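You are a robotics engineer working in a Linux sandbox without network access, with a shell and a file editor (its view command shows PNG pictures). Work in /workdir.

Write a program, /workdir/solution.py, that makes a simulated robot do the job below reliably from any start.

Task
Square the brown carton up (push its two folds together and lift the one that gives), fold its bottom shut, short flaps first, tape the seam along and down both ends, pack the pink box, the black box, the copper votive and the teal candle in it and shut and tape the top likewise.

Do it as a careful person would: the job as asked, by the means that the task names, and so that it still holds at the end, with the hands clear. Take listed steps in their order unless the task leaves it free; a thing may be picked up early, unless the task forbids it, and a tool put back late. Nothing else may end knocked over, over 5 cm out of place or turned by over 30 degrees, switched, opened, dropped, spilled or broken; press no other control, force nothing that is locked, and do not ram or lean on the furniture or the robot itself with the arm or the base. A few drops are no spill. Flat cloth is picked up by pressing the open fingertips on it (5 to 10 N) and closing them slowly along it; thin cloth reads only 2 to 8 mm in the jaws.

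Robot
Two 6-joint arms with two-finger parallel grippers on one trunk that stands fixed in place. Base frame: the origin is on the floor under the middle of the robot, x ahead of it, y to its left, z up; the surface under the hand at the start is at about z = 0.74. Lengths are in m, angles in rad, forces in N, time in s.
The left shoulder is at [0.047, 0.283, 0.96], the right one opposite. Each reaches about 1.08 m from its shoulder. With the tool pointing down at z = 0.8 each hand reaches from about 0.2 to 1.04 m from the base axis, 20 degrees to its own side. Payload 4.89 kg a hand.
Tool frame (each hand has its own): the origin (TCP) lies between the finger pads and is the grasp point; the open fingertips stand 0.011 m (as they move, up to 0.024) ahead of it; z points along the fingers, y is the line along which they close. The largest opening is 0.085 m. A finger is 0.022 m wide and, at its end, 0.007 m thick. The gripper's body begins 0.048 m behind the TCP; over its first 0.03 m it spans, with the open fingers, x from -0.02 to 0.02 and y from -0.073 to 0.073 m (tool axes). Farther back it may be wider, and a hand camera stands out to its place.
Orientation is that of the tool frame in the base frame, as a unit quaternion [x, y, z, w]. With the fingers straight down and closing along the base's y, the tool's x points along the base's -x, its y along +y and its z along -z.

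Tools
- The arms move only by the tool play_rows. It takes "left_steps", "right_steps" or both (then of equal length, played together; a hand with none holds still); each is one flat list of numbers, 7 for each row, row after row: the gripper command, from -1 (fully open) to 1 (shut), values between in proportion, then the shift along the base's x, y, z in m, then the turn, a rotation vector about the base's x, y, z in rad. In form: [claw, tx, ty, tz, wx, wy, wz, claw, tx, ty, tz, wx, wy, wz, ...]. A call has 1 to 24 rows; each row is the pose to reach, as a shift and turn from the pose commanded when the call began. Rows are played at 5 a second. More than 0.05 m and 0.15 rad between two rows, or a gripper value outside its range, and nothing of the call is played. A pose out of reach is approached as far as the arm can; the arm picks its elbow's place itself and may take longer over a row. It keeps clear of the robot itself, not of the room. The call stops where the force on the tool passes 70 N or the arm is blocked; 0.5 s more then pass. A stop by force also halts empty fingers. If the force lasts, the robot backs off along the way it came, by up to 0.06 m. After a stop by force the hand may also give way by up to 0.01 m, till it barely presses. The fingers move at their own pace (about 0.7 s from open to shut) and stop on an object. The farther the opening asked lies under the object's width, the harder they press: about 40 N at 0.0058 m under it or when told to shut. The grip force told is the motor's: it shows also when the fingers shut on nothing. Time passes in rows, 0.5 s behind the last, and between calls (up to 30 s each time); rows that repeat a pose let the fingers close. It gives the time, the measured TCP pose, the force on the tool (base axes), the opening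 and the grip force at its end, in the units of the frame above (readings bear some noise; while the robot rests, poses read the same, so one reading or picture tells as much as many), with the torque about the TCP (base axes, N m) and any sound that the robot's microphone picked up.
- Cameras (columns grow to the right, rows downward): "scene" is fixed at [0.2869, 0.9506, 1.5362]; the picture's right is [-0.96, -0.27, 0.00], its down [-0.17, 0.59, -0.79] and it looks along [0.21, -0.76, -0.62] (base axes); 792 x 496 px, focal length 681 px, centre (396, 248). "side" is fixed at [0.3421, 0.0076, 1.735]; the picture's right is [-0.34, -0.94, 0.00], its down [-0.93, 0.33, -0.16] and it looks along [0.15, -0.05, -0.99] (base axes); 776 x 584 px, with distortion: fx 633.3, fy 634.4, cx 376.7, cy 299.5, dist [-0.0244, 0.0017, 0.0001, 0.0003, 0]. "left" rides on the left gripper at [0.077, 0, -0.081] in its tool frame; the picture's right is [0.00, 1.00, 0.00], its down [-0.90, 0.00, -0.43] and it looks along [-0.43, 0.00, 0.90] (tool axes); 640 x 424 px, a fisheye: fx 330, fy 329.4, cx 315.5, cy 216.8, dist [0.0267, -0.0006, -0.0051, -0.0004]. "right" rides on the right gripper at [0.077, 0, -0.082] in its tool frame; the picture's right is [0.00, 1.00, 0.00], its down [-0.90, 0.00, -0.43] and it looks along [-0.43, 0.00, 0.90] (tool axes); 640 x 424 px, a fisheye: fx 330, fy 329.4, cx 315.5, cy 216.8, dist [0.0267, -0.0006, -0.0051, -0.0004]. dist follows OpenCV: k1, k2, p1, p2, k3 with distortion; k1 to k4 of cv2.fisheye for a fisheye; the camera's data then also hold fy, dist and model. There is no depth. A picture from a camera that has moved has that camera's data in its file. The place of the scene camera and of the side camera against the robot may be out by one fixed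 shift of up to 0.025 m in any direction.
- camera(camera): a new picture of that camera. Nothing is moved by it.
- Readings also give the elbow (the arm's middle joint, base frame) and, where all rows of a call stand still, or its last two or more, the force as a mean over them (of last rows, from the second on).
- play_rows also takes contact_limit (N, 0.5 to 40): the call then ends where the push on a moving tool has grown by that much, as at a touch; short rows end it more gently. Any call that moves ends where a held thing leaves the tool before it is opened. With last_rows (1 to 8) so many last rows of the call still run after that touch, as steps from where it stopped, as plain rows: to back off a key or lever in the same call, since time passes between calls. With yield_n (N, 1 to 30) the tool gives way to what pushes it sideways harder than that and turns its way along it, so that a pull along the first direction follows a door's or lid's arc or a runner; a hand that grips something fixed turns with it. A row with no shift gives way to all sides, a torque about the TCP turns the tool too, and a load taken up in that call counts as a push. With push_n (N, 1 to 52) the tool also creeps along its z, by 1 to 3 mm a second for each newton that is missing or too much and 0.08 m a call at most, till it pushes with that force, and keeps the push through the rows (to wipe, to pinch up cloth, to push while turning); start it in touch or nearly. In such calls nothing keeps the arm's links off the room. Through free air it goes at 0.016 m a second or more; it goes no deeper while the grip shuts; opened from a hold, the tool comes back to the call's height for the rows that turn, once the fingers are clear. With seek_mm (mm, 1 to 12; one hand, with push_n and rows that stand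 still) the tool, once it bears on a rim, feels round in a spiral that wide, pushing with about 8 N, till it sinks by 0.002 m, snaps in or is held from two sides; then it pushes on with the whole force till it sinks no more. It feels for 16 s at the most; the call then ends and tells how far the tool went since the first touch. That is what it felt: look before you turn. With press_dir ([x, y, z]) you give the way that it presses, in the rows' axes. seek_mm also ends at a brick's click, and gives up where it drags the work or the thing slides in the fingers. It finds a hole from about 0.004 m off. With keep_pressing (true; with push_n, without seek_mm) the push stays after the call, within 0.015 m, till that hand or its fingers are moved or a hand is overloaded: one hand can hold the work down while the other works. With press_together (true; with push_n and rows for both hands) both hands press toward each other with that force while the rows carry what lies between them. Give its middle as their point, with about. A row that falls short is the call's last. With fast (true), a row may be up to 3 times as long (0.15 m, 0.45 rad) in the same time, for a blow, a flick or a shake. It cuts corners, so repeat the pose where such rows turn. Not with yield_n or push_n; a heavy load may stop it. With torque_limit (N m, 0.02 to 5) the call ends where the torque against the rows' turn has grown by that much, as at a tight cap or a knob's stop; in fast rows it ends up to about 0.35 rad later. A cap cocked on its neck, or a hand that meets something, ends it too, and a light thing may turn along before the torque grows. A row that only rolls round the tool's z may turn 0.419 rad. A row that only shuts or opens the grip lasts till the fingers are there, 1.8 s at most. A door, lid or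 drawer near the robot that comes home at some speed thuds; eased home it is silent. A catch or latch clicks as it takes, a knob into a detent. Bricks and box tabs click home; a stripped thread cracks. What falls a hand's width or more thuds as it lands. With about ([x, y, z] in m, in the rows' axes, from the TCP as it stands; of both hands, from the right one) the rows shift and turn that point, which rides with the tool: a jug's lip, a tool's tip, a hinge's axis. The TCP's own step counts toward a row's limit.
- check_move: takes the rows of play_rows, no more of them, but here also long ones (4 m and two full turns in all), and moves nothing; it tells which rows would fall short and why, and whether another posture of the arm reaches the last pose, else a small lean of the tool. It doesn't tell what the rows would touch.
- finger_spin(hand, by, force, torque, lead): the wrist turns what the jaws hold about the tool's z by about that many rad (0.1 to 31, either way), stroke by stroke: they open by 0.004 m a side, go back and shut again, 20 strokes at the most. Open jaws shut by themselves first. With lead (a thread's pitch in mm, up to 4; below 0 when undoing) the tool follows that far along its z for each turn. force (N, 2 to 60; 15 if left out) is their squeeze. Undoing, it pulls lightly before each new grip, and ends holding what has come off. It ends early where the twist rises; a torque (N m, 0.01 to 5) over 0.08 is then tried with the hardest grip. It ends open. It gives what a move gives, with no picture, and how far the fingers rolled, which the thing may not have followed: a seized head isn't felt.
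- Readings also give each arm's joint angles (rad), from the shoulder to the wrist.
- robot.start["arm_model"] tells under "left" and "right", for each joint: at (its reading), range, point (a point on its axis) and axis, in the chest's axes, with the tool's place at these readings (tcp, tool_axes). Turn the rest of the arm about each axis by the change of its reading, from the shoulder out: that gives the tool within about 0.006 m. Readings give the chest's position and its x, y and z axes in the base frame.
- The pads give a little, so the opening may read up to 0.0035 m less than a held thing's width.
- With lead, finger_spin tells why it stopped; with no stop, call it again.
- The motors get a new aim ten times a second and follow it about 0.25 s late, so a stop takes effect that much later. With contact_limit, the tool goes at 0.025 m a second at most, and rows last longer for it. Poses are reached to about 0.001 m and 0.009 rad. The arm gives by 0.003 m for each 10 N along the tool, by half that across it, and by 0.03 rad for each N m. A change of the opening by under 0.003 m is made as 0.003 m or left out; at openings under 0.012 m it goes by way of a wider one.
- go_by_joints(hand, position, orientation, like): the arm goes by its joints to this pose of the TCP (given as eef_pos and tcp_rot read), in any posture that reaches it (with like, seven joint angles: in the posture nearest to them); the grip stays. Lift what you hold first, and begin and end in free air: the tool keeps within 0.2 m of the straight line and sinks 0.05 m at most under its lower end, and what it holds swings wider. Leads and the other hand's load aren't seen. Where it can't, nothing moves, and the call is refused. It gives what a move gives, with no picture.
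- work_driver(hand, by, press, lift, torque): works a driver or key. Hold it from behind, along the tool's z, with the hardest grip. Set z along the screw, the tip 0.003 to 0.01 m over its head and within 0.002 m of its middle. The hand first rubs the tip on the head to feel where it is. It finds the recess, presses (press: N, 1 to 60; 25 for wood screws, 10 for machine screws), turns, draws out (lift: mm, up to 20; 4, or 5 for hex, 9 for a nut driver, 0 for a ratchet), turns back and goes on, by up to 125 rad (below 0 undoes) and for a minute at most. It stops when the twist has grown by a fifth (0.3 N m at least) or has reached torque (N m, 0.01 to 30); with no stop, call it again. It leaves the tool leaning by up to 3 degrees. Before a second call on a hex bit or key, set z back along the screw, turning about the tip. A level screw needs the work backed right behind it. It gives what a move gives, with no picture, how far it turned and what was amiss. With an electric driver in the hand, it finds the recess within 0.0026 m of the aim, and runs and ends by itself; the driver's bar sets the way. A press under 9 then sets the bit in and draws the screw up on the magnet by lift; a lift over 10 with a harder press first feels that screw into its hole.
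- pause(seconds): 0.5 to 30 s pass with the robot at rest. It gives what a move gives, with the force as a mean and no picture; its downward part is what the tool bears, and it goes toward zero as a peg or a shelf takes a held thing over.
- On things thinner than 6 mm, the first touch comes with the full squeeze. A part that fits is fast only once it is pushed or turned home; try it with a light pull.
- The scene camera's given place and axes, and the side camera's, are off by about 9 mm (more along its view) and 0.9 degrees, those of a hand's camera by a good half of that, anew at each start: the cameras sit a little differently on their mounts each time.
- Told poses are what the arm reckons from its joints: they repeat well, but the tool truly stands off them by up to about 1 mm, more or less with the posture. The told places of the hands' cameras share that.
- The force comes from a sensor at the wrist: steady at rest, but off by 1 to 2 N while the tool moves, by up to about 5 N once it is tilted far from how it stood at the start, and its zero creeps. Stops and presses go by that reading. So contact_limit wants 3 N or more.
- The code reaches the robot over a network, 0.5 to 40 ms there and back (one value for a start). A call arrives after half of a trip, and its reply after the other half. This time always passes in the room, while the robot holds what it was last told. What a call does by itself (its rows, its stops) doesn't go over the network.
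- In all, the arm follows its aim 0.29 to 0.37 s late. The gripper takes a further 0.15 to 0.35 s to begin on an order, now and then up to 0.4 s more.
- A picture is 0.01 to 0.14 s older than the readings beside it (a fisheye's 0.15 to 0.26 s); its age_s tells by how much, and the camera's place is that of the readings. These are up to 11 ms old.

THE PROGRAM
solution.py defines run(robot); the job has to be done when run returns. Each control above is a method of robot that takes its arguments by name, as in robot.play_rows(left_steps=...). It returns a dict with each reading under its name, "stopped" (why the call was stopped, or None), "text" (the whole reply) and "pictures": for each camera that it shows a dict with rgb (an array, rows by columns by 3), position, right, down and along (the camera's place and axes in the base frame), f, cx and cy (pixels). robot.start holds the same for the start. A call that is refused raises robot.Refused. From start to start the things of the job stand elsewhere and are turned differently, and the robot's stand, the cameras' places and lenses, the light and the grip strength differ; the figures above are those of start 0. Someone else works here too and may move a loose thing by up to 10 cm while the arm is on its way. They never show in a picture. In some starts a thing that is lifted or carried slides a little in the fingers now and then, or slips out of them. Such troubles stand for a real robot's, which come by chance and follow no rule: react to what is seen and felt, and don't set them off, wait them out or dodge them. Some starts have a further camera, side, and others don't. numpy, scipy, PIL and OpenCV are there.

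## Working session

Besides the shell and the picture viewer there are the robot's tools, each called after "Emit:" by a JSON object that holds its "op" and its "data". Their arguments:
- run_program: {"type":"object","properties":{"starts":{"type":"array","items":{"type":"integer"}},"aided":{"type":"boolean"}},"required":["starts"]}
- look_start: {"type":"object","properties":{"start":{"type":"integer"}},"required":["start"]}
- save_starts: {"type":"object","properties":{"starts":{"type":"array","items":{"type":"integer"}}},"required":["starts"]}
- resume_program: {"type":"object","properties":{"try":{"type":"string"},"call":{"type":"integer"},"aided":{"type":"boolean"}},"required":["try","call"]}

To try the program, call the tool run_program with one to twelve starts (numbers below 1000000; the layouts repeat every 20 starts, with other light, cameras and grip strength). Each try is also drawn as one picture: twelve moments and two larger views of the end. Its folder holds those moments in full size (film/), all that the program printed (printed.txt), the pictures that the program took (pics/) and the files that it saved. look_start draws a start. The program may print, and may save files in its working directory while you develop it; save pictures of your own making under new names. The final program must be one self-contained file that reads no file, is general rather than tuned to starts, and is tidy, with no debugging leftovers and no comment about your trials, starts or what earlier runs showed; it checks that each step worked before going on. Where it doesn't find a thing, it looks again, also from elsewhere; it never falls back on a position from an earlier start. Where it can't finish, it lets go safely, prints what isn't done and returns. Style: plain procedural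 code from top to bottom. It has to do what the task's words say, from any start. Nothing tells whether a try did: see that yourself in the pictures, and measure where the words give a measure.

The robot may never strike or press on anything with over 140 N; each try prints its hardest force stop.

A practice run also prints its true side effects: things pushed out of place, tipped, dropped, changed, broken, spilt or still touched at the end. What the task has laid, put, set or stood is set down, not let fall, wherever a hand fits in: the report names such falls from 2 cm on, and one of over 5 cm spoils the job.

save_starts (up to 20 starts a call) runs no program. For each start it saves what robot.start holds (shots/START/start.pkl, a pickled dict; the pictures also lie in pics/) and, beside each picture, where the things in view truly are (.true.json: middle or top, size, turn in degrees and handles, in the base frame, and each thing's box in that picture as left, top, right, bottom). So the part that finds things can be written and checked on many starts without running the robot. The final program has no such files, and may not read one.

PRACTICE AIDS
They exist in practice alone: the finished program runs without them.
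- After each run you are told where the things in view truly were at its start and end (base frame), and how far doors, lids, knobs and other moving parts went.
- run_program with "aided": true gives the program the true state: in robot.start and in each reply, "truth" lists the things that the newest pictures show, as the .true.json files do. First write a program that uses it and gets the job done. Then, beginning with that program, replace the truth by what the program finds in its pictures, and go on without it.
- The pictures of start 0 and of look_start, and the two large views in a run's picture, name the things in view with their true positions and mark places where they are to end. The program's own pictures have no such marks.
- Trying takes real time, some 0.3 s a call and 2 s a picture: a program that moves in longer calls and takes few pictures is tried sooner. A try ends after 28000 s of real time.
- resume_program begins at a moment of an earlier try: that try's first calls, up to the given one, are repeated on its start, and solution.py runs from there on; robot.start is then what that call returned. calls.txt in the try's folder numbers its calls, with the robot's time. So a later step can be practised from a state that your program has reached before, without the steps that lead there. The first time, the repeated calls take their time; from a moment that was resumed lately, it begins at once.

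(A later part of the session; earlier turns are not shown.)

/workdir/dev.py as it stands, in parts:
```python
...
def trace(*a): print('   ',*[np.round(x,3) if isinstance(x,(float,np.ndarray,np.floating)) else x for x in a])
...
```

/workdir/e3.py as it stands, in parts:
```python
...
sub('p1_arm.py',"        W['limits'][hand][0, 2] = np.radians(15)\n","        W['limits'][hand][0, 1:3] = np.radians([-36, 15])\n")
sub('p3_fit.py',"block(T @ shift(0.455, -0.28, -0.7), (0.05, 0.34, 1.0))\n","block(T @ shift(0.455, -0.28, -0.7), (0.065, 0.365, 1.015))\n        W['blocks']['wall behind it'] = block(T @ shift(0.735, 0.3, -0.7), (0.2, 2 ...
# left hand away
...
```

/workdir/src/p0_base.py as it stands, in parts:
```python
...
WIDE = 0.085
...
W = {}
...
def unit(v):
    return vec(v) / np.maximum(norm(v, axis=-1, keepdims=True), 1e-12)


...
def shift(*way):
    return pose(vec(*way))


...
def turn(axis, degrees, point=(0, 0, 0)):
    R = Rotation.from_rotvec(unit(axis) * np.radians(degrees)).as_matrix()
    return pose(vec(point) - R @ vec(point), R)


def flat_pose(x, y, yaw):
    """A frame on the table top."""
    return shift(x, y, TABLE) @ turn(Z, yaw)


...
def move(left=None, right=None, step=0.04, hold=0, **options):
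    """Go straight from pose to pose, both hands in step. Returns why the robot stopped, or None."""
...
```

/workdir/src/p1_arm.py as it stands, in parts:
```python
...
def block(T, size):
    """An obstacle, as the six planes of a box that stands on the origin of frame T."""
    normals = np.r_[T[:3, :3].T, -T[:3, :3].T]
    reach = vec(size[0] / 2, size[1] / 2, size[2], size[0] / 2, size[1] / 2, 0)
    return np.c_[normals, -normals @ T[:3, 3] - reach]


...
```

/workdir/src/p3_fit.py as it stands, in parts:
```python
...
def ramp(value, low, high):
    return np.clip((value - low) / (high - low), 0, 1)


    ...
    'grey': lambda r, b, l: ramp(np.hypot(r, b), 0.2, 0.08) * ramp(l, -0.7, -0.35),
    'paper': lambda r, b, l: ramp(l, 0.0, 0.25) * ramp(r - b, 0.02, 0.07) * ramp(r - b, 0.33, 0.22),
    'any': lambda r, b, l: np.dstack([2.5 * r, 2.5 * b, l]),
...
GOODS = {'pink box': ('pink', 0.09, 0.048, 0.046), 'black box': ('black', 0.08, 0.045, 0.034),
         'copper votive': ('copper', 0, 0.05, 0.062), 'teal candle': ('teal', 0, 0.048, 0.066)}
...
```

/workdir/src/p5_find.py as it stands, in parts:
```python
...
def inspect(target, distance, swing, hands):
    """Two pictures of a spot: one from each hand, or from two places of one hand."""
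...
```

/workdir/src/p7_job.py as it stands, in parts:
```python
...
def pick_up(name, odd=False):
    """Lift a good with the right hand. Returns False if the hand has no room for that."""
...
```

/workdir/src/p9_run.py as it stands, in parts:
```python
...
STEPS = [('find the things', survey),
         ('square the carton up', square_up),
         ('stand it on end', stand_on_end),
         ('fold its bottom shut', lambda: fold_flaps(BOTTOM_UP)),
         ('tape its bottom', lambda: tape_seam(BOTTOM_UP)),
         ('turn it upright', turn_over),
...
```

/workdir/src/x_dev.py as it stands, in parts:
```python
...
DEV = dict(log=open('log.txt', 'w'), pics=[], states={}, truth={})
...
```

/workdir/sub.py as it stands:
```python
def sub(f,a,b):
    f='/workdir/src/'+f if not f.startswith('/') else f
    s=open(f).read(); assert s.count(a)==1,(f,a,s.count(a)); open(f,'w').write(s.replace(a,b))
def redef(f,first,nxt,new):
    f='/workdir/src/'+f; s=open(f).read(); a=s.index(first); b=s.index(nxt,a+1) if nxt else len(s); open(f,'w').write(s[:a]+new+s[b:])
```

```bash
cd /workdir && python3 - <<'EOF'
from sub import *
sub('p3_fit.py',"ramp(l, 0.0, 0.25) * ramp(r - b, 0.02, 0.07) * ramp(r - b, 0.33, 0.22)","ramp(l, 0.0, 0.25) * ramp(np.abs(r - b), 0.33, 0.22)")
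EOF
grep -n "held thing left\|thud\|slid" runs/04[579]_start1*/log.txt | cut -c1-330
```

```text
runs/045_start102/log.txt:62:  96.4    . l[466, 317, 905] F[-0.8, -0.8, -0.3] o50 r[532, 52, 878] F[0.7, -0.8, 2.9] o50 stopped in row 9 (right hand): the held thing left the tool; the commanded pose is now the measured one
runs/045_start102/log.txt:169: 299.2    . l[422, 433, 819] F[-0.5, -1.0, 0.0] o0 r[503, -24, 944] F[1.5, -5.1, 3.5] o0 stopped in row 9 (left hand): the held thing left the tool; the commanded pose is now the measured one
runs/045_start102/log.txt:185:<run_path>.Stuck: lowering the tape gun: stopped in row 9 (left hand): the held thing left the tool; the commanded pose is now the measured one
runs/047_start102/log.txt:61:  93.6    . l[482, 248, 771] F[-0.6, -0.6, 0.2] o50 r[548, -8, 922] F[0.7, -1.6, 4.8] o50 stopped in row 2 (left hand): the held thing left the tool; the commanded pose is now the measured one
runs/047_start102/log.txt:64: 100.0    . l[465, 318, 906] F[-0.6, -0.9, -0.3] o50 r[536, 43, 900] F[0.7, -0.7, 1.8] o50 stopped in row 6 (right hand): the held thing left the tool; the commanded pose is now the measured one
runs/047_start103/log.txt:96: 155.6    . l[805, 250, 905] F[-0.6, 1.1, -1.5] o50 r[726, -15, 879] F[0.8, -1.2, 0.7] o49 stopped in row 8 (right hand): the held thing left the tool; the commanded pose is now the measured one
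runs/047_start104/log.txt:51:  67.0    . l[393, 237, 906] F[0.1, 0.5, 1.1] o50 r[381, -42, 880] F[-0.1, -0.1, 2.5] o40 stopped in row 8 (right hand): the held thing left the tool; the commanded pose is now the measured one
runs/047_start104/log.txt:229: 392.6    . l[466, 517, 1286] F[-0.3, -0.7, 0.3] o0 r[554, -168, 1111] F[0.5, -0.8, 2.1] o42 heard: thud | stopped in row 9 (right hand): the held thing left the tool; the commanded pose is now the measured one
runs/047_start104/log.txt:271: 479.8    . l[500, 550, 1220] F[0.0, -0.6, 0.2] o0 r[342, -247, 883] F[0.6, -0.6, 0.2] o44 stopped in row 5 (right hand): the held thing left the tool; the commanded pose is now the measured one
runs/047_start106/log.txt:107: 193.7    . l[458, 212, 802] F[-1.0, -0.3, -0.3] o50 r[501, -65, 922] F[-0.2, -0.3, 4.5] o50 stopped in row 3 (left hand): the held thing left the tool; the commanded pose is now the measured one
runs/047_start106/log.txt:110: 200.0    . l[449, 267, 906] F[-0.5, -0.6, -0.1] o50 r[493, -7, 895] F[-0.4, -0.1, 0.5] o49 stopped in row 5 (right hand): the held thing left the tool; the commanded pose is now the measured one
runs/047_start109/log.txt:81: 128.6    . l[500, 550, 1220] F[-0.3, 0.2, 0.1] o85 r[378, 80, 887] F[-0.7, -1.0, -0.2] o44 stopped in row 5 (right hand): the held thing left the tool; the commanded pose is now the measured one
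runs/047_start109/log.txt:116: 186.8    . l[770, 159, 905] F[0.1, 0.0, -0.1] o50 r[585, -53, 882] F[-0.3, -0.7, -0.1] o49 stopped in row 8 (right hand): the held thing left the tool; the commanded pose is now the measured one
runs/047_start109/log.txt:382: 671.2    . l[500, 550, 1220] F[-0.3, 0.3, 0.1] o0 r[528, 178, 855] F[0.4, -0.3, -0.4] o42 stopped in row 5 (right hand): the held thing left the tool; the commanded pose is now the measured one
runs/047_start109/log.txt:493: 891.0    . l[722, 275, 988] F[-0.8, 0.1, -1.6] o0 r[524, 21, 868] F[0.4, -2.6, 5.9] o60g3 heard: thud | stopped in row 6 (left hand): the held thing left the tool; the commanded pose is now the measured one
runs/047_start110/log.txt:103: 164.5    . l[411, 319, 810] F[-0.6, 0.3, 1.1] o51 r[508, 51, 921] F[-0.5, -0.3, 2.8] o50 stopped in row 3 (left hand): the held thing left the tool; the commanded pose is now the measured one
runs/047_start110/log.txt:106: 170.9    . l[395, 368, 906] F[-0.5, 0.8, 1.2] o51 r[491, 98, 901] F[-0.6, 0.2, 0.2] o50 stopped in row 6 (right hand): the held thing left the tool; the commanded pose is now the measured one
runs/049_start102/log.txt:61:  96.9    . l[479, 262, 794] F[-0.4, -0.2, -0.2] o50 r[548, -7, 921] F[1.6, -1.5, 5.1] o50 stopped in row 3 (left hand): the held thing left the tool; the commanded pose is now the measured one
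runs/049_start102/log.txt:64: 103.5    . l[465, 319, 905] F[0.1, -0.6, -0.3] o50 r[540, 16, 897] F[1.0, -0.3, 1.0] o50 stopped in row 7 (right hand): the held thing left the tool; the commanded pose is now the measured one
runs/049_start102/log.txt:124: 215.7    . l[420, 342, 1000] F[-0.2, -0.4, 0.1] o0 r[564, 79, 946] F[-1.3, -2.8, 7.1] o61g2 heard: thud | stopped in row 8 (left hand): the held thing left the tool; the commanded pose is now the measured one
runs/049_start103/log.txt:79: 142.1    . l[805, 249, 906] F[-0.8, 1.6, -1.1] o50 r[727, -11, 879] F[1.0, -0.9, 1.8] o50 stopped in row 9 (right hand): the held thing left the tool; the commanded pose is now the measured one
runs/049_start103/log.txt:272: 499.7    . l[500, 549, 1221] F[0.5, -0.6, -0.2] o0 r[660, 205, 889] F[0.0, -0.2, -0.7] o45 stopped in row 6 (right hand): the held thing left the tool; the commanded pose is now the measured one
runs/049_start107/log.txt:63: 102.4    . l[514, 204, 809] F[1.3, -1.4, -0.1] o51 r[557, -78, 922] F[0.9, -0.5, 3.2] o50 stopped in row 3 (left hand): the held thing left the tool; the commanded pose is now the measured one
runs/049_start107/log.txt:66: 109.8    . l[506, 256, 906] F[1.2, -1.0, 0.3] o51 r[550, -54, 896] F[0.0, -0.1, 1.1] o40 stopped in row 7 (right hand): the held thing left the tool; the commanded pose is now the measured one
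runs/049_start108/log.txt:48:  72.9    . l[445, 232, 788] F[-0.1, 0.5, -1.2] o50 r[448, -39, 922] F[-1.9, -0.4, 5.1] o49 stopped in row 3 (left hand): the held thing left the tool; the commanded pose is now the measured one
runs/049_start108/log.txt:51:  79.0    . l[445, 295, 906] F[0.1, 0.2, -0.8] o50 r[446, 15, 879] F[-0.3, -0.5, 0.6] o52 stopped in row 5 (right hand): the held thing left the tool; the commanded pose is now the measured one
runs/049_start110/log.txt:90: 153.6    . l[396, 368, 906] F[-1.0, 0.4, 1.2] o51 r[486, 108, 879] F[-0.5, -1.2, 0.5] o50 stopped in row 8 (right hand): the held thing left the tool; the commanded pose is now the measured one
runs/049_start111/log.txt:108: 173.8    . l[421, 300, 786] F[2.0, -2.0, 1.3] o50 r[504, 42, 922] F[0.1, -0.7, 5.1] o48 stopped in row 3 (left hand): the held thing left the tool; the commanded pose is now the measured one
runs/049_start111/log.txt:111: 180.8    . l[400, 362, 906] F[2.1, -1.5, 0.4] o50 r[491, 76, 892] F[-0.3, -0.8, 1.0] o49 stopped in row 7 (right hand): the held thing left the tool; the commanded pose is now the measured one
runs/049_start112/log.txt:83: 152.0    . l[463, 270, 777] F[0.1, 1.2, 0.6] o50 r[572, 26, 921] F[0.8, -0.5, 4.4] o50 stopped in row 2 (left hand): the held thing left the tool; the commanded pose is now the measured one
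runs/049_start112/log.txt:86: 158.3    . l[437, 332, 906] F[0.0, 0.3, -0.4] o50 r[554, 67, 886] F[0.4, -1.0, 0.8] o52 stopped in row 6 (right hand): the held thing left the tool; the commanded pose is now the measured one
```

```bash
cd /workdir && f=runs/047_start104/log.txt; c(){ sed 's/l\[[^r]*r\[/r[/' | cut -c1-150 | grep -v "  pic"; }; sed -n '222,236p' $f | c; echo; sed -n '266,279p' $f | c; echo; sed -n '77,87p;378,388p' runs/047_start109/log.txt | c; echo;  sed -n '268,278p' runs/049_start103/log.txt | c
```

```text
 382.3    . r[565, -194, 860] F[0.5, -0.2, 0.4] o59 
 382.3 black box [ 0.567 -0.193 40.496] 0.714 0.806
 383.4    . r[565, -193, 826] F[0.6, -0.5, 0.2] o59 
 386.2    . r[566, -193, 772] F[0.8, 0.7, 0.4] o59 
 388.0    . r[566, -193, 772] F[0.6, 0.2, 0.1] o45g8 
 390.0    . r[566, -194, 891] F[0.4, -0.6, -0.8] o45g7 
 392.6    . r[554, -168, 1111] F[0.5, -0.8, 2.1] o42 heard: thud | stopped in row 9 (right hand): the held thing left the tool; the commanded pose is 
 396.2    . r[412, -40, 988] F[0.9, 0.0, -0.2] o42 
 398.0    . r[412, -40, 988] F[0.7, 0.1, -0.3] o54 
 399.6    . r[412, -37, 1028] F[0.7, -0.1, -0.6] o54 
 404.4    . r[523, -268, 960] F[0.5, -0.1, 0.0] o54 
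 406.9    . r[590, -277, 959] F[0.7, 0.0, -0.2] o54 

 472.5 teal candle [ 0.346 -0.246 -1.068] 0.907 0.677
 473.6    . r[342, -246, 858] F[0.7, -0.2, 1.0] o62 
 476.4    . r[342, -246, 803] F[0.8, -0.5, 0.4] o62 
 478.4    . r[342, -246, 804] F[0.6, -0.1, 1.1] o48g19 
 479.8    . r[342, -247, 883] F[0.6, -0.6, 0.2] o44 stopped in row 5 (right hand): the held thing left the tool; the commanded pose is now the measure
 481.6    . r[342, -247, 883] F[0.5, -0.4, 0.6] o62 
 482.6    . r[342, -247, 923] F[0.8, -0.2, 0.9] o62 
 482.6 grasp teal candle (0.346 -0.246 0.740 | -165.0) [0.004 0.    0.063] 0.014
 483.8    . r[342, -246, 893] F[0.8, -0.1, 1.0] o62 
 483.8 teal candle [ 0.346 -0.245  5.864] 0.796 0.684
 485.0    . r[343, -246, 858] F[0.2, 0.3, 0.6] o62 
 487.8    . r[343, -246, 802] F[0.7, 0.3, 1.3] o62 

 121.5 teal candle [0.381 0.083 0.267] 0.845 0.828
 122.6    . r[378, 80, 858] F[0.2, -0.6, 0.2] o62 
 125.5    . r[379, 80, 803] F[-0.2, -0.4, -0.1] o62 
 127.3    . r[379, 80, 803] F[0.0, -0.1, 0.1] o48g17 
 128.6    . r[378, 80, 887] F[-0.7, -1.0, -0.2] o44 stopped in row 5 (right hand): the held thing left the tool; the commanded pose is now the measure
 130.5    . r[379, 81, 887] F[-0.4, -0.4, -0.2] o62 
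 131.3    . r[378, 80, 922] F[-0.3, -0.5, -0.8] o62 
 131.3 grasp teal candle (0.381 0.083 0.740 | -135.0) [0.004 0.    0.063] 0.028
 132.6    . r[379, 80, 893] F[0.0, -0.3, 0.1] o62 
 132.6 teal candle [ 0.379  0.086 -2.01 ] 0.895 0.804
 663.5    . r[529, 177, 861] F[0.6, -0.1, -0.2] o59 
 664.6    . r[528, 177, 825] F[0.4, -0.3, -0.2] o59 
 667.4    . r[529, 177, 770] F[0.3, -0.1, -0.1] o59 
 669.9    . r[529, 177, 770] F[0.2, -0.2, 0.1] o44g10 
 671.2    . r[528, 178, 855] F[0.4, -0.3, -0.4] o42 stopped in row 5 (right hand): the held thing left the tool; the commanded pose is now the measure
 673.0    . r[529, 178, 855] F[0.4, -0.3, -0.6] o59 
 673.9    . r[529, 177, 889] F[0.4, -0.1, -0.8] o59 
 673.9 grasp black box (0.524 0.175 0.740 | 30.5) [0.005 0.    0.03 ] 0.012
 675.2    . r[529, 178, 860] F[0.3, -0.1, 0.1] o59 
 675.2 black box [ 0.527  0.175 33.044] 0.361 0.893

 492.1 pink box [  0.661   0.204 150.05 ] 0.89 0.968
 493.3    . r[660, 205, 834] F[-0.3, -0.7, 0.6] o62 
 496.1    . r[660, 205, 780] F[-0.4, -0.1, 0.6] o62 
 498.0    . r[660, 205, 780] F[-0.3, -0.2, 0.0] o48g8 
 499.7    . r[660, 205, 889] F[0.0, -0.2, -0.7] o45 stopped in row 6 (right hand): the held thing left the tool; the commanded pose is now the measure
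 501.6    . r[660, 205, 889] F[0.1, -0.5, -0.5] o62 
 502.4    . r[660, 205, 899] F[-0.1, -0.2, -0.4] o62 
 502.4 grasp pink box (0.661 0.204 0.740 | 150.1) [0.001 0.    0.039] 0.027
 503.7    . r[660, 205, 869] F[0.5, -0.6, 0.1] o62 
 503.7 pink box [  0.66    0.197 141.836] 0.729 0.968
```

```bash
cd /workdir && cat > e_d.py <<'EOF'


def drops():
    for k, name in enumerate(list(GOODS)[::-1]):
        if not pick_up(name, True):
            trace('no room', name); continue
        p = W['aim']['right'][:3, 3]
        goal = shift(0.03 * unit(W['things']['flat'][:3, 3] - p) + 0.15 * Z) @ turn(W['aim']['right'][:3, 0], 25 if k == 2 else 0, p) @ turn(W['aim']['right'][:3, 1], 12, p) @ W['aim']['right']
        move(right=goal, hold=1)
        del W['load']['right']
        W['grip']['right'] = WIDE
        move(right=shift(0.02, 0.03, 0) @ goal, step=0.01, hold=12)
        trace('DROPPED', name, len(DEV['pics']))
        last = W['things'][name]
        inspect(last[:3, 3], 0.34, 0, ['right'])
        inspect(last[:3, 3], 0.4, 60, ['right'])
        t = DEV['truth'][name]
        trace('TRUE', name, t['centre'], t.get('yaw'), t.get('tilt'), 'from', last)
        W['blocks'][name] = block(flat_pose(*t['centre'][:2], 0), (0.07, 0.07, 0.06))


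STEPS[1] = ('drops', drops)
EOF
EXP=e_d.py ./mk 1
```

```text
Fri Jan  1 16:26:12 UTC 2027
```

Emit:
{"op": "run_program", "data": {"starts": [120,121,125,127], "aided": true}}

```text
start 120: the program ran to its end; ended at 225 s after 114 calls; force stops 0; side effects: order rings on the floor; order votive was dropped, not set down; order drops was dropped, not set down; order candle was dropped, not set down; order rings was dropped, not set down; black box was let fall 26 cm into its place; picture: runs/052_start120/film.png
truly, at the start (base frame, m): brown carton middle [0.545, 0.16, 0.742], turned -90.0 degrees; pink box middle [0.465, -0.274, 0.763], turned 117.0 degrees; brown carton inside top [0.5, 0.16, 0.823], turned -90.0 degrees; black box middle [0.645, -0.255, 0.757], turned 0.0 degrees; copper votive middle [0.512, -0.15, 0.771], turned 135.0 degrees; teal candle middle [0.559, -0.283, 0.773], turned 24.0 degrees; red tape gun middle [0.549, 0.374, 0.769], turned 10.0 degrees; brown carton left top flap middle [0.632, 0.185, 0.748], turned to 0.0 degrees (shut 90.0, open 0.0); brown carton front top flap middle [0.636, 0.16, 0.742], turned to 0.0 degrees (shut 90.0, open 0.0); brown carton left wall middle [0.545, 0.185, 0.748], turned to 2.0 degrees (shut 90.0, open 0.0); brown carton left bottom flap middle [0.458, 0.185, 0.748], turned to 0.0 degrees (shut 90.0, open 0.0); carton leaflet middle [0.884, 0.08, 0.873], turned -90.0 degrees; brown carton right wall middle [0.545, -0.025, 0.745], turned to 2.0 degrees (shut 90.0, open 0.0); brown carton right bottom flap middle [0.458, -0.025, 0.745], turned to -0.0 degrees (shut 90.0, open 0.0); brown carton back wall middle [0.545, 0.0, 0.751], turned to 178.0 degrees (shut 90.0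, open 0.0); brown carton back bottom flap middle [0.454, 0.0, 0.751], turned to 0.0 degrees (shut 90.0, open 0.0)
truly, at the end (base frame, m): pink box middle [-0.006, -0.289, 0.024], turned -2.0 degrees; brown carton inside top [0.499, 0.165, 0.823], turned -90.0 degrees; black box middle [0.639, -0.221, 0.757], turned -3.0 degrees; copper votive middle [0.502, -0.136, 0.771], turned 53.0 degrees; teal candle middle [0.494, -0.184, 0.764], turned 72.0 degrees
truly, parts that move: brown carton left top flap turns from 90 (shut) to 0 (open) degrees: 0 at the start, 0 to 0 on the way, -0 at the end; brown carton front top flap turns from 90 (shut) to 0 (open) degrees: 0 at the start, 0 to 0.2 on the way, 0.2 at the end; brown carton left wall turns from 90 (shut) to 0 (open) degrees: 2 at the start, 2 to 2 on the way, 2 at the end; brown carton left bottom flap turns from 90 (shut) to 0 (open) degrees: 0 at the start, 0 to 0.1 on the way, 0.1 at the end; brown carton right wall turns from 90 (shut) to 0 (open) degrees: 2 at the start, 2 to 2 on the way, 2 at the end; brown carton right bottom flap turns from 90 (shut) to 0 (open) degrees: -0 at the start, -0 to -0 on the way, 0 at the end; brown carton back wall turns from 90 (shut) to 0 (open) degrees: 178 at the start, 178 to 178 on the way, 178 at the end; brown carton back bottom flap turns from 90 (shut) to 0 (open) degrees: 0 at the start, 0 to 0.3 on the way, 0.3 at the end
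done 1 t=224

start 121: the program ran to its end; ended at 143 s after 84 calls; force stops 0; side effects: order rings was dropped, not set down; order votive was dropped, not set down; order drops was dropped, not set down; order candle was dropped, not set down; pink box was let fall 21 cm into its place; black box was let fall 26 cm into its place; picture: runs/052_start121/film.png
truly, at the start (base frame, m): pink box middle [0.548, -0.093, 0.763], turned -123.0 degrees; brown carton inside top [0.572, 0.257, 0.823], turned -100.0 degrees; black box middle [0.68, -0.137, 0.757], turned -122.0 degrees; copper votive middle [0.75, -0.015, 0.771], turned 84.0 degrees; teal candle middle [0.431, -0.128, 0.773], turned 147.0 degrees; brown carton left bottom flap middle [0.535, 0.289, 0.748], turned to 0.0 degrees (shut 90.0, open 0.0); red tape gun middle [0.607, 0.477, 0.769], turned 10.0 degrees; brown carton front bottom flap middle [0.526, 0.265, 0.742], turned to 0.0 degrees (shut 90.0, open 0.0); brown carton left wall middle [0.621, 0.274, 0.748], turned to 2.0 degrees (shut 90.0, open 0.0); brown carton left top flap middle [0.707, 0.259, 0.748], turned to 0.0 degrees (shut 90.0, open 0.0); brown carton front top flap middle [0.706, 0.233, 0.742], turned to 0.0 degrees (shut 90.0, open 0.0); brown carton back bottom flap middle [0.499, 0.108, 0.751], turned to 0.0 degrees (shut 90.0, open 0.0); brown carton back wall middle [0.589, 0.092, 0.751], turned to 178.0 degrees (shut 90.0, open 0.0); brown carton right bottom flap middle [0.498, 0.082, 0.745], turned to -0.0 degrees (shut 90.0, open 0.0); brown carton right top flap middle [0.67, 0.052, 0.745], turned to -0.0 degrees (shut 90.0, open 0.0); brown carton right wall middle [0.584, 0.067, 0.745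], turned to 2.0 degrees (shut 90.0, open 0.0)
truly, at the end (base frame, m): pink box middle [0.58, -0.169, 0.785], turned 90.0 degrees; brown carton inside top [0.574, 0.258, 0.824], turned -102.0 degrees; black box middle [0.686, -0.101, 0.757], turned -150.0 degrees; copper votive middle [0.551, -0.03, 0.765], turned 78.0 degrees; teal candle middle [0.398, -0.11, 0.773], turned 162.0 degrees; brown carton right bottom flap middle [0.494, 0.086, 0.745], turned to 0.1 degrees (shut 90.0, open 0.0); brown carton back bottom flap middle [0.496, 0.111, 0.751], turned to 0.1 degrees (shut 90.0, open 0.0); brown carton back wall middle [0.585, 0.093, 0.751], turned to 178.0 degrees (shut 90.0, open 0.0); brown carton right top flap middle [0.666, 0.051, 0.745], turned to 0.1 degrees (shut 90.0, open 0.0); brown carton back top flap middle [0.674, 0.074, 0.751], turned to 0.3 degrees (shut 90.0, open 0.0)
truly, parts that move: brown carton left bottom flap turns from 90 (shut) to 0 (open) degrees: 0 at the start, 0 to 0.2 on the way, 0.2 at the end; brown carton front bottom flap turns from 90 (shut) to 0 (open) degrees: 0 at the start, -0.1 to 0 on the way, -0.1 at the end; brown carton left wall turns from 90 (shut) to 0 (open) degrees: 2 at the start, 2 to 2 on the way, 2 at the end; brown carton left top flap turns from 90 (shut) to 0 (open) degrees: 0 at the start, 0 to 0.2 on the way, 0.2 at the end; brown carton front top flap turns from 90 (shut) to 0 (open) degrees: 0 at the start, 0 to 0.1 on the way, 0.1 at the end; brown carton back bottom flap turns from 90 (shut) to 0 (open) degrees: 0 at the start, 0 to 0.1 on the way, 0.1 at the end; brown carton back wall turns from 90 (shut) to 0 (open) degrees: 178 at the start, 178 to 178 on the way, 178 at the end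; brown carton right bottom flap turns from 90 (shut) to 0 (open) degrees: -0 at the start, -0 to 0.1 on the way, 0.1 at the end
done 1 t=143

start 125: the program ran to its end; ended at 146 s after 78 calls; force stops 0; side effects: order drops was dropped, not set down; order votive was dropped, not set down; order rings was dropped, not set down; order candle was dropped, not set down; pink box was let fall 26 cm into its place; black box was let fall 25 cm into its place; picture: runs/052_start125/film.png
truly, at the start (base frame, m): brown carton middle [0.495, 0.26, 0.742], turned -90.0 degrees; pink box middle [0.611, -0.085, 0.763], turned -166.0 degrees; brown carton inside top [0.45, 0.26, 0.823], turned -90.0 degrees; black box middle [0.465, -0.051, 0.757], turned 179.0 degrees; copper votive middle [0.5, -0.142, 0.771], turned -64.0 degrees; teal candle middle [0.411, -0.194, 0.773], turned -132.0 degrees; red tape gun middle [0.499, 0.474, 0.769], turned 10.0 degrees; brown carton left wall middle [0.495, 0.285, 0.748], turned to 2.0 degrees (shut 90.0, open 0.0); brown carton left bottom flap middle [0.408, 0.285, 0.748], turned to 0.0 degrees (shut 90.0, open 0.0); brown carton right wall middle [0.495, 0.075, 0.745], turned to 2.0 degrees (shut 90.0, open 0.0); brown carton left top flap middle [0.582, 0.285, 0.748], turned to 0.0 degrees (shut 90.0, open 0.0); brown carton back top flap middle [0.586, 0.1, 0.751], turned to 0.0 degrees (shut 90.0, open 0.0); brown carton back wall middle [0.495, 0.1, 0.751], turned to 178.0 degrees (shut 90.0, open 0.0); brown carton front bottom flap middle [0.404, 0.26, 0.742], turned to 0.0 degrees (shut 90.0, open 0.0); brown carton front top flap middle [0.586, 0.26, 0.742], turned to 0.0 degrees (shut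 90.0, open 0.0); brown carton right bottom flap middle [0.408, 0.075, 0.745], turned to -0.0 degrees (shut 90.0, open 0.0)
truly, at the end (base frame, m): brown carton middle [0.495, 0.26, 0.745], turned -90.0 degrees; pink box middle [0.571, -0.084, 0.763], turned -95.0 degrees; brown carton inside top [0.451, 0.257, 0.827], turned -90.0 degrees; black box middle [0.461, -0.022, 0.762], turned 171.0 degrees; copper votive middle [0.906, 0.626, 0.025], turned -78.0 degrees; teal candle middle [0.381, -0.204, 0.773], turned -123.0 degrees; video lamp switch middle [0.75, -0.402, 1.033], slid to 0.008 (shut 0.0, open 0.008); brown carton right top flap middle [0.582, 0.075, 0.742], turned to -0.0 degrees (shut 90.0, open 0.0); brown carton back wall middle [0.495, 0.1, 0.749], turned to 178.0 degrees (shut 90.0, open 0.0); brown carton back top flap middle [0.586, 0.1, 0.749], turned to 0.0 degrees (shut 90.0, open 0.0); brown carton right bottom flap middle [0.407, 0.075, 0.742], turned to 0.0 degrees (shut 90.0, open 0.0); brown carton back bottom flap middle [0.404, 0.1, 0.749], turned to 0.0 degrees (shut 90.0, open 0.0); video lamp middle [0.691, -0.5, 0.513], turned 90.0 degrees
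truly, parts that move: brown carton left wall turns from 90 (shut) to 0 (open) degrees: 2 at the start, 2 to 2 on the way, 2 at the end; brown carton left bottom flap turns from 90 (shut) to 0 (open) degrees: 0 at the start, 0 to 0 on the way, 0 at the end; brown carton right wall turns from 90 (shut) to 0 (open) degrees: 2 at the start, 2 to 2 on the way, 2 at the end; brown carton left top flap turns from 90 (shut) to 0 (open) degrees: 0 at the start, 0 to 0 on the way, 0 at the end; brown carton back top flap turns from 90 (shut) to 0 (open) degrees: 0 at the start, 0 to 0 on the way, 0 at the end; brown carton back wall turns from 90 (shut) to 0 (open) degrees: 178 at the start, 178 to 178 on the way, 178 at the end; brown carton front bottom flap turns from 90 (shut) to 0 (open) degrees: 0 at the start, 0 to 0 on the way, -0 at the end; brown carton front top flap turns from 90 (shut) to 0 (open) degrees: 0 at the start, 0 to 0 on the way, -0 at the end
done 1 t=146

start 127: the program ran to its end; ended at 174 s after 97 calls; force stops 0; side effects: order candle on the floor; order votive broken; order drops was dropped, not set down; order candle was dropped, not set down; order votive was dropped, not set down; order rings was dropped, not set down; picture: runs/052_start127/film.png
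truly, at the start (base frame, m): brown carton middle [0.518, 0.171, 0.742], turned -82.0 degrees; pink box middle [0.69, -0.16, 0.763], turned 61.0 degrees; brown carton inside top [0.474, 0.165, 0.823], turned -82.0 degrees; black box middle [0.519, -0.198, 0.757], turned 173.0 degrees; copper votive middle [0.383, -0.11, 0.771], turned -23.0 degrees; teal candle middle [0.543, -0.12, 0.773], turned 170.0 degrees; brown carton left top flap middle [0.601, 0.208, 0.748], turned to 0.0 degrees (shut 90.0, open 0.0); brown carton left wall middle [0.514, 0.196, 0.748], turned to 2.0 degrees (shut 90.0, open 0.0); brown carton front top flap middle [0.608, 0.184, 0.742], turned to 0.0 degrees (shut 90.0, open 0.0); video lamp switch middle [0.75, -0.452, 1.033], slid to 0.008 (shut 0.0, open 0.008); brown carton left bottom flap middle [0.428, 0.184, 0.748], turned to 0.0 degrees (shut 90.0, open 0.0); brown carton front bottom flap middle [0.428, 0.158, 0.742], turned to 0.0 degrees (shut 90.0, open 0.0); carton leaflet middle [0.841, 0.169, 0.873], turned -99.0 degrees; red tape gun middle [0.525, 0.44, 0.769], turned 17.0 degrees; brown carton back top flap middle [0.631, 0.026, 0.751], turned to 0.0 degrees (shut 90.0, open 0.0); brown carton back wall middle [0.54, 0.013, 0.751], turned to 178.0 degrees (shut 90.0, open 0.0)
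truly, at the end (base frame, m): brown carton middle [0.517, 0.172, 0.742], turned -81.0 degrees; pink box middle [0.678, -0.128, 0.763], turned 43.0 degrees; brown carton inside top [0.473, 0.165, 0.823], turned -81.0 degrees; black box middle [0.471, -0.159, 0.757], turned 156.0 degrees; copper votive middle [-7.971, 0.491, -60.021], turned -100.0 degrees; teal candle middle [0.673, -0.215, 0.024], turned -174.0 degrees; brown carton right wall middle [0.546, -0.01, 0.745], turned to 2.0 degrees (shut 90.0, open 0.0); brown carton right top flap middle [0.632, 0.004, 0.745], turned to 0.1 degrees (shut 90.0, open 0.0); brown carton back wall middle [0.542, 0.015, 0.751], turned to 178.0 degrees (shut 90.0, open 0.0); brown carton right bottom flap middle [0.46, -0.024, 0.744], turned to -0.1 degrees (shut 90.0, open 0.0); brown carton back top flap middle [0.632, 0.029, 0.751], turned to 0.0 degrees (shut 90.0, open 0.0); video lamp middle [0.691, -0.55, 0.513], turned 90.0 degrees; brown carton back bottom flap middle [0.452, 0.0, 0.751], turned to 0.4 degrees (shut 90.0, open 0.0)
truly, parts that move: brown carton left top flap turns from 90 (shut) to 0 (open) degrees: 0 at the start, 0 to 0 on the way, 0 at the end; brown carton left wall turns from 90 (shut) to 0 (open) degrees: 2 at the start, 2 to 2 on the way, 2 at the end; brown carton front top flap turns from 90 (shut) to 0 (open) degrees: 0 at the start, 0 to 0 on the way, 0 at the end; video lamp switch slides from 0 (shut) to 8 (open) mm: 8 at the start, 8 to 8 on the way, 8 at the end; brown carton left bottom flap turns from 90 (shut) to 0 (open) degrees: 0 at the start, 0 to 0 on the way, 0 at the end; brown carton front bottom flap turns from 90 (shut) to 0 (open) degrees: 0 at the start, 0 to 0.1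 on the way, 0.1 at the end; brown carton back top flap turns from 90 (shut) to 0 (open) degrees: 0 at the start, 0 to 0 on the way, 0 at the end; brown carton back wall turns from 90 (shut) to 0 (open) degrees: 178 at the start, 178 to 178 on the way, 178 at the end
done 1 t=173
```

```bash
cd /workdir && EXP=e_w2.py ./mk 9
```

```text
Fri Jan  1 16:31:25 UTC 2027
```

Emit:
{"op": "run_program", "data": {"starts": [105,107,108,113,114,115,116,117,118,119], "aided": true}}

```text
start 105: the program ran to its end; ended at 1013 s after 466 calls; force stops 0; side effects: none; picture: runs/053_start105/film.png
truly, at the start (base frame, m): brown carton middle [0.495, 0.26, 0.742], turned -90.0 degrees; pink box middle [0.611, -0.085, 0.763], turned -166.0 degrees; brown carton inside top [0.45, 0.26, 0.823], turned -90.0 degrees; black box middle [0.465, -0.051, 0.757], turned 179.0 degrees; copper votive middle [0.5, -0.142, 0.771], turned -64.0 degrees; teal candle middle [0.411, -0.194, 0.773], turned -132.0 degrees; red tape gun middle [0.499, 0.474, 0.769], turned 10.0 degrees; brown carton left top flap middle [0.582, 0.285, 0.748], turned to 0.0 degrees (shut 90.0, open 0.0); brown carton front top flap middle [0.586, 0.26, 0.742], turned to 0.0 degrees (shut 90.0, open 0.0); brown carton left wall middle [0.495, 0.285, 0.748], turned to 2.0 degrees (shut 90.0, open 0.0); brown carton back top flap middle [0.586, 0.1, 0.751], turned to 0.0 degrees (shut 90.0, open 0.0); brown carton left bottom flap middle [0.408, 0.285, 0.748], turned to 0.0 degrees (shut 90.0, open 0.0); brown carton back wall middle [0.495, 0.1, 0.751], turned to 178.0 degrees (shut 90.0, open 0.0); carton leaflet middle [0.834, 0.18, 0.873], turned -90.0 degrees; brown carton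 front bottom flap middle [0.404, 0.26, 0.742], turned to 0.0 degrees (shut 90.0, open 0.0); brown carton back bottom flap middle [0.404, 0.1, 0.751], turned to 0.0 degrees (shut 90.0, open 0.0)
truly, at the end (base frame, m): brown carton middle [0.488, 0.1, 0.792], turned 9.0 degrees; pink box middle [0.535, 0.052, 0.77], turned -81.0 degrees; brown carton inside top [0.5, 0.019, 0.748], turned 9.0 degrees; black box middle [0.472, -0.015, 0.764], turned 99.0 degrees; copper votive middle [0.548, -0.021, 0.778], turned -131.0 degrees; teal candle middle [0.459, 0.061, 0.78], turned -48.0 degrees; brown carton right top flap middle [0.569, 0.028, 0.839], turned to 89.9 degrees (shut 90.0, open 0.0); brown carton right wall middle [0.609, 0.036, 0.792], turned to 87.6 degrees (shut 90.0, open 0.0); brown carton back top flap middle [0.512, -0.02, 0.843], turned to 90.2 degrees (shut 90.0, open 0.0); brown carton front top flap middle [0.494, 0.06, 0.843], turned to 90.2 degrees (shut 90.0, open 0.0); brown carton back wall middle [0.518, -0.061, 0.792], turned to 92.4 degrees (shut 90.0, open 0.0); brown carton back bottom flap middle [0.512, -0.02, 0.742], turned to 90.0 degrees (shut 90.0, open 0.0); brown carton front bottom flap middle [0.494, 0.06, 0.742], turned to 90.0 degrees (shut 90.0, open 0.0); brown carton left top flap middle [0.437, 0.012, 0.839], turned to 89.9 degrees (shut 90.0, open 0.0); carton leaflet middle [0.834, 0.18, 0.873], turned -90.0 degrees; brown carton left bottom flap middle [0.437, 0.012, 0.745], turned to 89.7 degrees (shut 90.0, open 0.0)
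truly, parts that move: brown carton left top flap turns from 90 (shut) to 0 (open) degrees: 0 at the start, -46.4 to 90.9 on the way, 89.9 at the end; brown carton front top flap turns from 90 (shut) to 0 (open) degrees: 0 at the start, -46.6 to 90.3 on the way, 90.2 at the end; brown carton left wall turns from 90 (shut) to 0 (open) degrees: 2 at the start, 2 to 135 on the way, 87.6 at the end; brown carton back top flap turns from 90 (shut) to 0 (open) degrees: 0 at the start, -44.1 to 90.3 on the way, 90.2 at the end; brown carton left bottom flap turns from 90 (shut) to 0 (open) degrees: 0 at the start, -0.8 to 92.7 on the way, 89.7 at the end; brown carton back wall turns from 90 (shut) to 0 (open) degrees: 178 at the start, 45 to 178 on the way, 92.4 at the end; brown carton front bottom flap turns from 90 (shut) to 0 (open) degrees: 0 at the start, 0 to 90.3 on the way, 90 at the end; brown carton back bottom flap turns from 90 (shut) to 0 (open) degrees: 0 at the start, 0 to 90.3 on the way, 90 at the end
done 9 t=1013

start 107: the program ran to its end; ended at 755 s after 333 calls; force stops 0; side effects: none; picture: runs/053_start107/film.png
truly, at the start (base frame, m): brown carton middle [0.518, 0.171, 0.742], turned -82.0 degrees; pink box middle [0.69, -0.16, 0.763], turned 61.0 degrees; brown carton inside top [0.474, 0.165, 0.823], turned -82.0 degrees; black box middle [0.519, -0.198, 0.757], turned 173.0 degrees; copper votive middle [0.383, -0.11, 0.771], turned -23.0 degrees; teal candle middle [0.543, -0.12, 0.773], turned 170.0 degrees; video lamp switch middle [0.75, -0.452, 1.033], slid to 0.008 (shut 0.0, open 0.008); brown carton right top flap middle [0.631, 0.0, 0.745], turned to -0.0 degrees (shut 90.0, open 0.0); brown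 carton right wall middle [0.544, -0.012, 0.745], turned to 2.0 degrees (shut 90.0, open 0.0); brown carton back top flap middle [0.631, 0.026, 0.751], turned to 0.0 degrees (shut 90.0, open 0.0); brown carton left wall middle [0.514, 0.196, 0.748], turned to 2.0 degrees (shut 90.0, open 0.0); brown carton back wall middle [0.54, 0.013, 0.751], turned to 178.0 degrees (shut 90.0, open 0.0); brown carton left bottom flap middle [0.428, 0.184, 0.748], turned to 0.0 degrees (shut 90.0, open 0.0); brown carton left top flap middle [0.601, 0.208, 0.748], turned to 0.0 degrees (shut 90.0, open 0.0); brown carton front bottom flap middle [0.428, 0.158, 0.742], turned to 0.0 degrees (shut 90.0, open 0.0); brown carton right bottom flap middle [0.457, -0.024, 0.745], turned to -0.0 degrees (shut 90.0, open 0.0)
truly, at the end (base frame, m): brown carton middle [0.474, 0.137, 0.792], turned 17.0 degrees; pink box middle [0.528, 0.097, 0.77], turned 106.0 degrees; brown carton inside top [0.498, 0.059, 0.748], turned 17.0 degrees; black box middle [0.476, 0.02, 0.764], turned 107.0 degrees; copper votive middle [0.552, 0.025, 0.778], turned -112.0 degrees; teal candle middle [0.453, 0.093, 0.78], turned 112.0 degrees; brown carton right top flap middle [0.565, 0.077, 0.839], turned to 89.9 degrees (shut 90.0, open 0.0); brown carton right wall middle [0.603, 0.091, 0.792], turned to 87.6 degrees (shut 90.0, open 0.0); brown carton back top flap middle [0.516, 0.021, 0.843], turned to 90.2 degrees (shut 90.0, open 0.0); brown carton front top flap middle [0.486, 0.098, 0.843], turned to 90.2 degrees (shut 90.0, open 0.0); brown carton back wall middle [0.527, -0.017, 0.792], turned to 92.4 degrees (shut 90.0, open 0.0); brown carton back bottom flap middle [0.516, 0.021, 0.742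], turned to 90.0 degrees (shut 90.0, open 0.0); brown carton front bottom flap middle [0.486, 0.098, 0.742], turned to 90.0 degrees (shut 90.0, open 0.0); brown carton left top flap middle [0.437, 0.042, 0.839], turned to 89.9 degrees (shut 90.0, open 0.0); carton leaflet middle [0.841, 0.169, 0.873], turned -99.0 degrees; brown carton left bottom flap middle [0.437, 0.042, 0.745], turned to 89.7 degrees (shut 90.0, open 0.0)
truly, parts that move: video lamp switch slides from 0 (shut) to 8 (open) mm: 8 at the start, 8 to 8 on the way, 8 at the end; brown carton right top flap turns from 90 (shut) to 0 (open) degrees: -0 at the start, -45.2 to 90 on the way, 89.9 at the end; brown carton right wall turns from 90 (shut) to 0 (open) degrees: 2 at the start, 2 to 90.1 on the way, 87.6 at the end; brown carton back top flap turns from 90 (shut) to 0 (open) degrees: 0 at the start, -45.5 to 90.3 on the way, 90.2 at the end; brown carton left wall turns from 90 (shut) to 0 (open) degrees: 2 at the start, 2 to 134.2 on the way, 87.6 at the end; brown carton back wall turns from 90 (shut) to 0 (open) degrees: 178 at the start, 45.8 to 178 on the way, 92.4 at the end; brown carton left bottom flap turns from 90 (shut) to 0 (open) degrees: 0 at the start, -0.3 to 93 on the way, 89.7 at the end; brown carton left top flap turns from 90 (shut) to 0 (open) degrees: 0 at the start, -45.7 to 90.2 on the way, 89.9 at the end
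done 9 t=755

start 108: the program ran to its end; ended at 858 s after 380 calls; force stops 0; side effects: none; picture: runs/053_start108/film.png
truly, at the start (base frame, m): brown carton middle [0.445, 0.21, 0.742], turned -90.0 degrees; pink box middle [0.531, -0.113, 0.763], turned 18.0 degrees; brown carton inside top [0.4, 0.21, 0.823], turned -90.0 degrees; black box middle [0.521, -0.215, 0.757], turned -92.0 degrees; copper votive middle [0.287, -0.189, 0.771], turned 3.0 degrees; teal candle middle [0.637, -0.169, 0.773], turned -4.0 degrees; video lamp switch middle [0.7, -0.452, 1.033], slid to 0.008 (shut 0.0, open 0.008); red tape gun middle [0.449, 0.424, 0.769], turned 10.0 degrees; brown carton left top flap middle [0.532, 0.235, 0.748], turned to 0.0 degrees (shut 90.0, open 0.0); carton leaflet middle [0.784, 0.13, 0.873], turned -90.0 degrees; brown carton front top flap middle [0.536, 0.21, 0.742], turned to 0.0 degrees (shut 90.0, open 0.0); brown carton left wall middle [0.445, 0.235, 0.748], turned to 2.0 degrees (shut 90.0, open 0.0); brown carton right top flap middle [0.532, 0.025, 0.745], turned to -0.0 degrees (shut 90.0, open 0.0); brown carton back top flap middle [0.536, 0.05, 0.751], turned to 0.0 degrees (shut 90.0, open 0.0); video lamp middle [0.641, -0.55, 0.513], turned 90.0 degrees; brown carton right wall middle [0.445, 0.025, 0.745], turned to 2.0 degrees (shut 90.0, open 0.0)
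truly, at the end (base frame, m): brown carton middle [0.434, 0.12, 0.792], turned 16.0 degrees; pink box middle [0.486, 0.079, 0.77], turned 106.0 degrees; brown carton inside top [0.456, 0.042, 0.748], turned 16.0 degrees; black box middle [0.433, 0.005, 0.764], turned 106.0 degrees; copper votive middle [0.51, 0.006, 0.778], turned -73.0 degrees; teal candle middle [0.41, 0.078, 0.78], turned 86.0 degrees; brown carton right top flap middle [0.523, 0.059, 0.839], turned to 89.7 degrees (shut 90.0, open 0.0); brown carton back top flap middle [0.473, 0.004, 0.843], turned to 89.9 degrees (shut 90.0, open 0.0); brown carton front top flap middle [0.445, 0.081, 0.843], turned to 90.0 degrees (shut 90.0, open 0.0); brown carton right wall middle [0.562, 0.072, 0.792], turned to 87.6 degrees (shut 90.0, open 0.0); brown carton left top flap middle [0.395, 0.026, 0.839], turned to 89.7 degrees (shut 90.0, open 0.0); brown carton back wall middle [0.485, -0.035, 0.792], turned to 92.4 degrees (shut 90.0, open 0.0); brown carton back bottom flap middle [0.473, 0.004, 0.742], turned to 90.0 degrees (shut 90.0, open 0.0); brown carton front bottom flap middle [0.445, 0.081, 0.742], turned to 90.0 degrees (shut 90.0, open 0.0); brown carton left wall middle [0.356, 0.013, 0.792], turned to 87.6 degrees (shut 90.0, open 0.0); brown carton left bottom flap middle [0.395, 0.026, 0.745], turned to 89.7 degrees (shut 90.0, open 0.0)
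truly, parts that move: video lamp switch slides from 0 (shut) to 8 (open) mm: 8 at the start, 8 to 8 on the way, 8 at the end; brown carton left top flap turns from 90 (shut) to 0 (open) degrees: 0 at the start, -44.6 to 90.3 on the way, 89.7 at the end; brown carton front top flap turns from 90 (shut) to 0 (open) degrees: 0 at the start, -45 to 90.3 on the way, 90 at the end; brown carton left wall turns from 90 (shut) to 0 (open) degrees: 2 at the start, 2 to 135 on the way, 87.6 at the end; brown carton right top flap turns from 90 (shut) to 0 (open) degrees: -0 at the start, -47.2 to 90 on the way, 89.7 at the end; brown carton back top flap turns from 90 (shut) to 0 (open) degrees: 0 at the start, -45 to 90 on the way, 89.9 at the end; brown carton right wall turns from 90 (shut) to 0 (open) degrees: 2 at the start, 2 to 90.3 on the way, 87.6 at the end; brown carton back wall turns from 90 (shut) to 0 (open) degrees: 178 at the start, 45 to 178 on the way, 92.4 at the end
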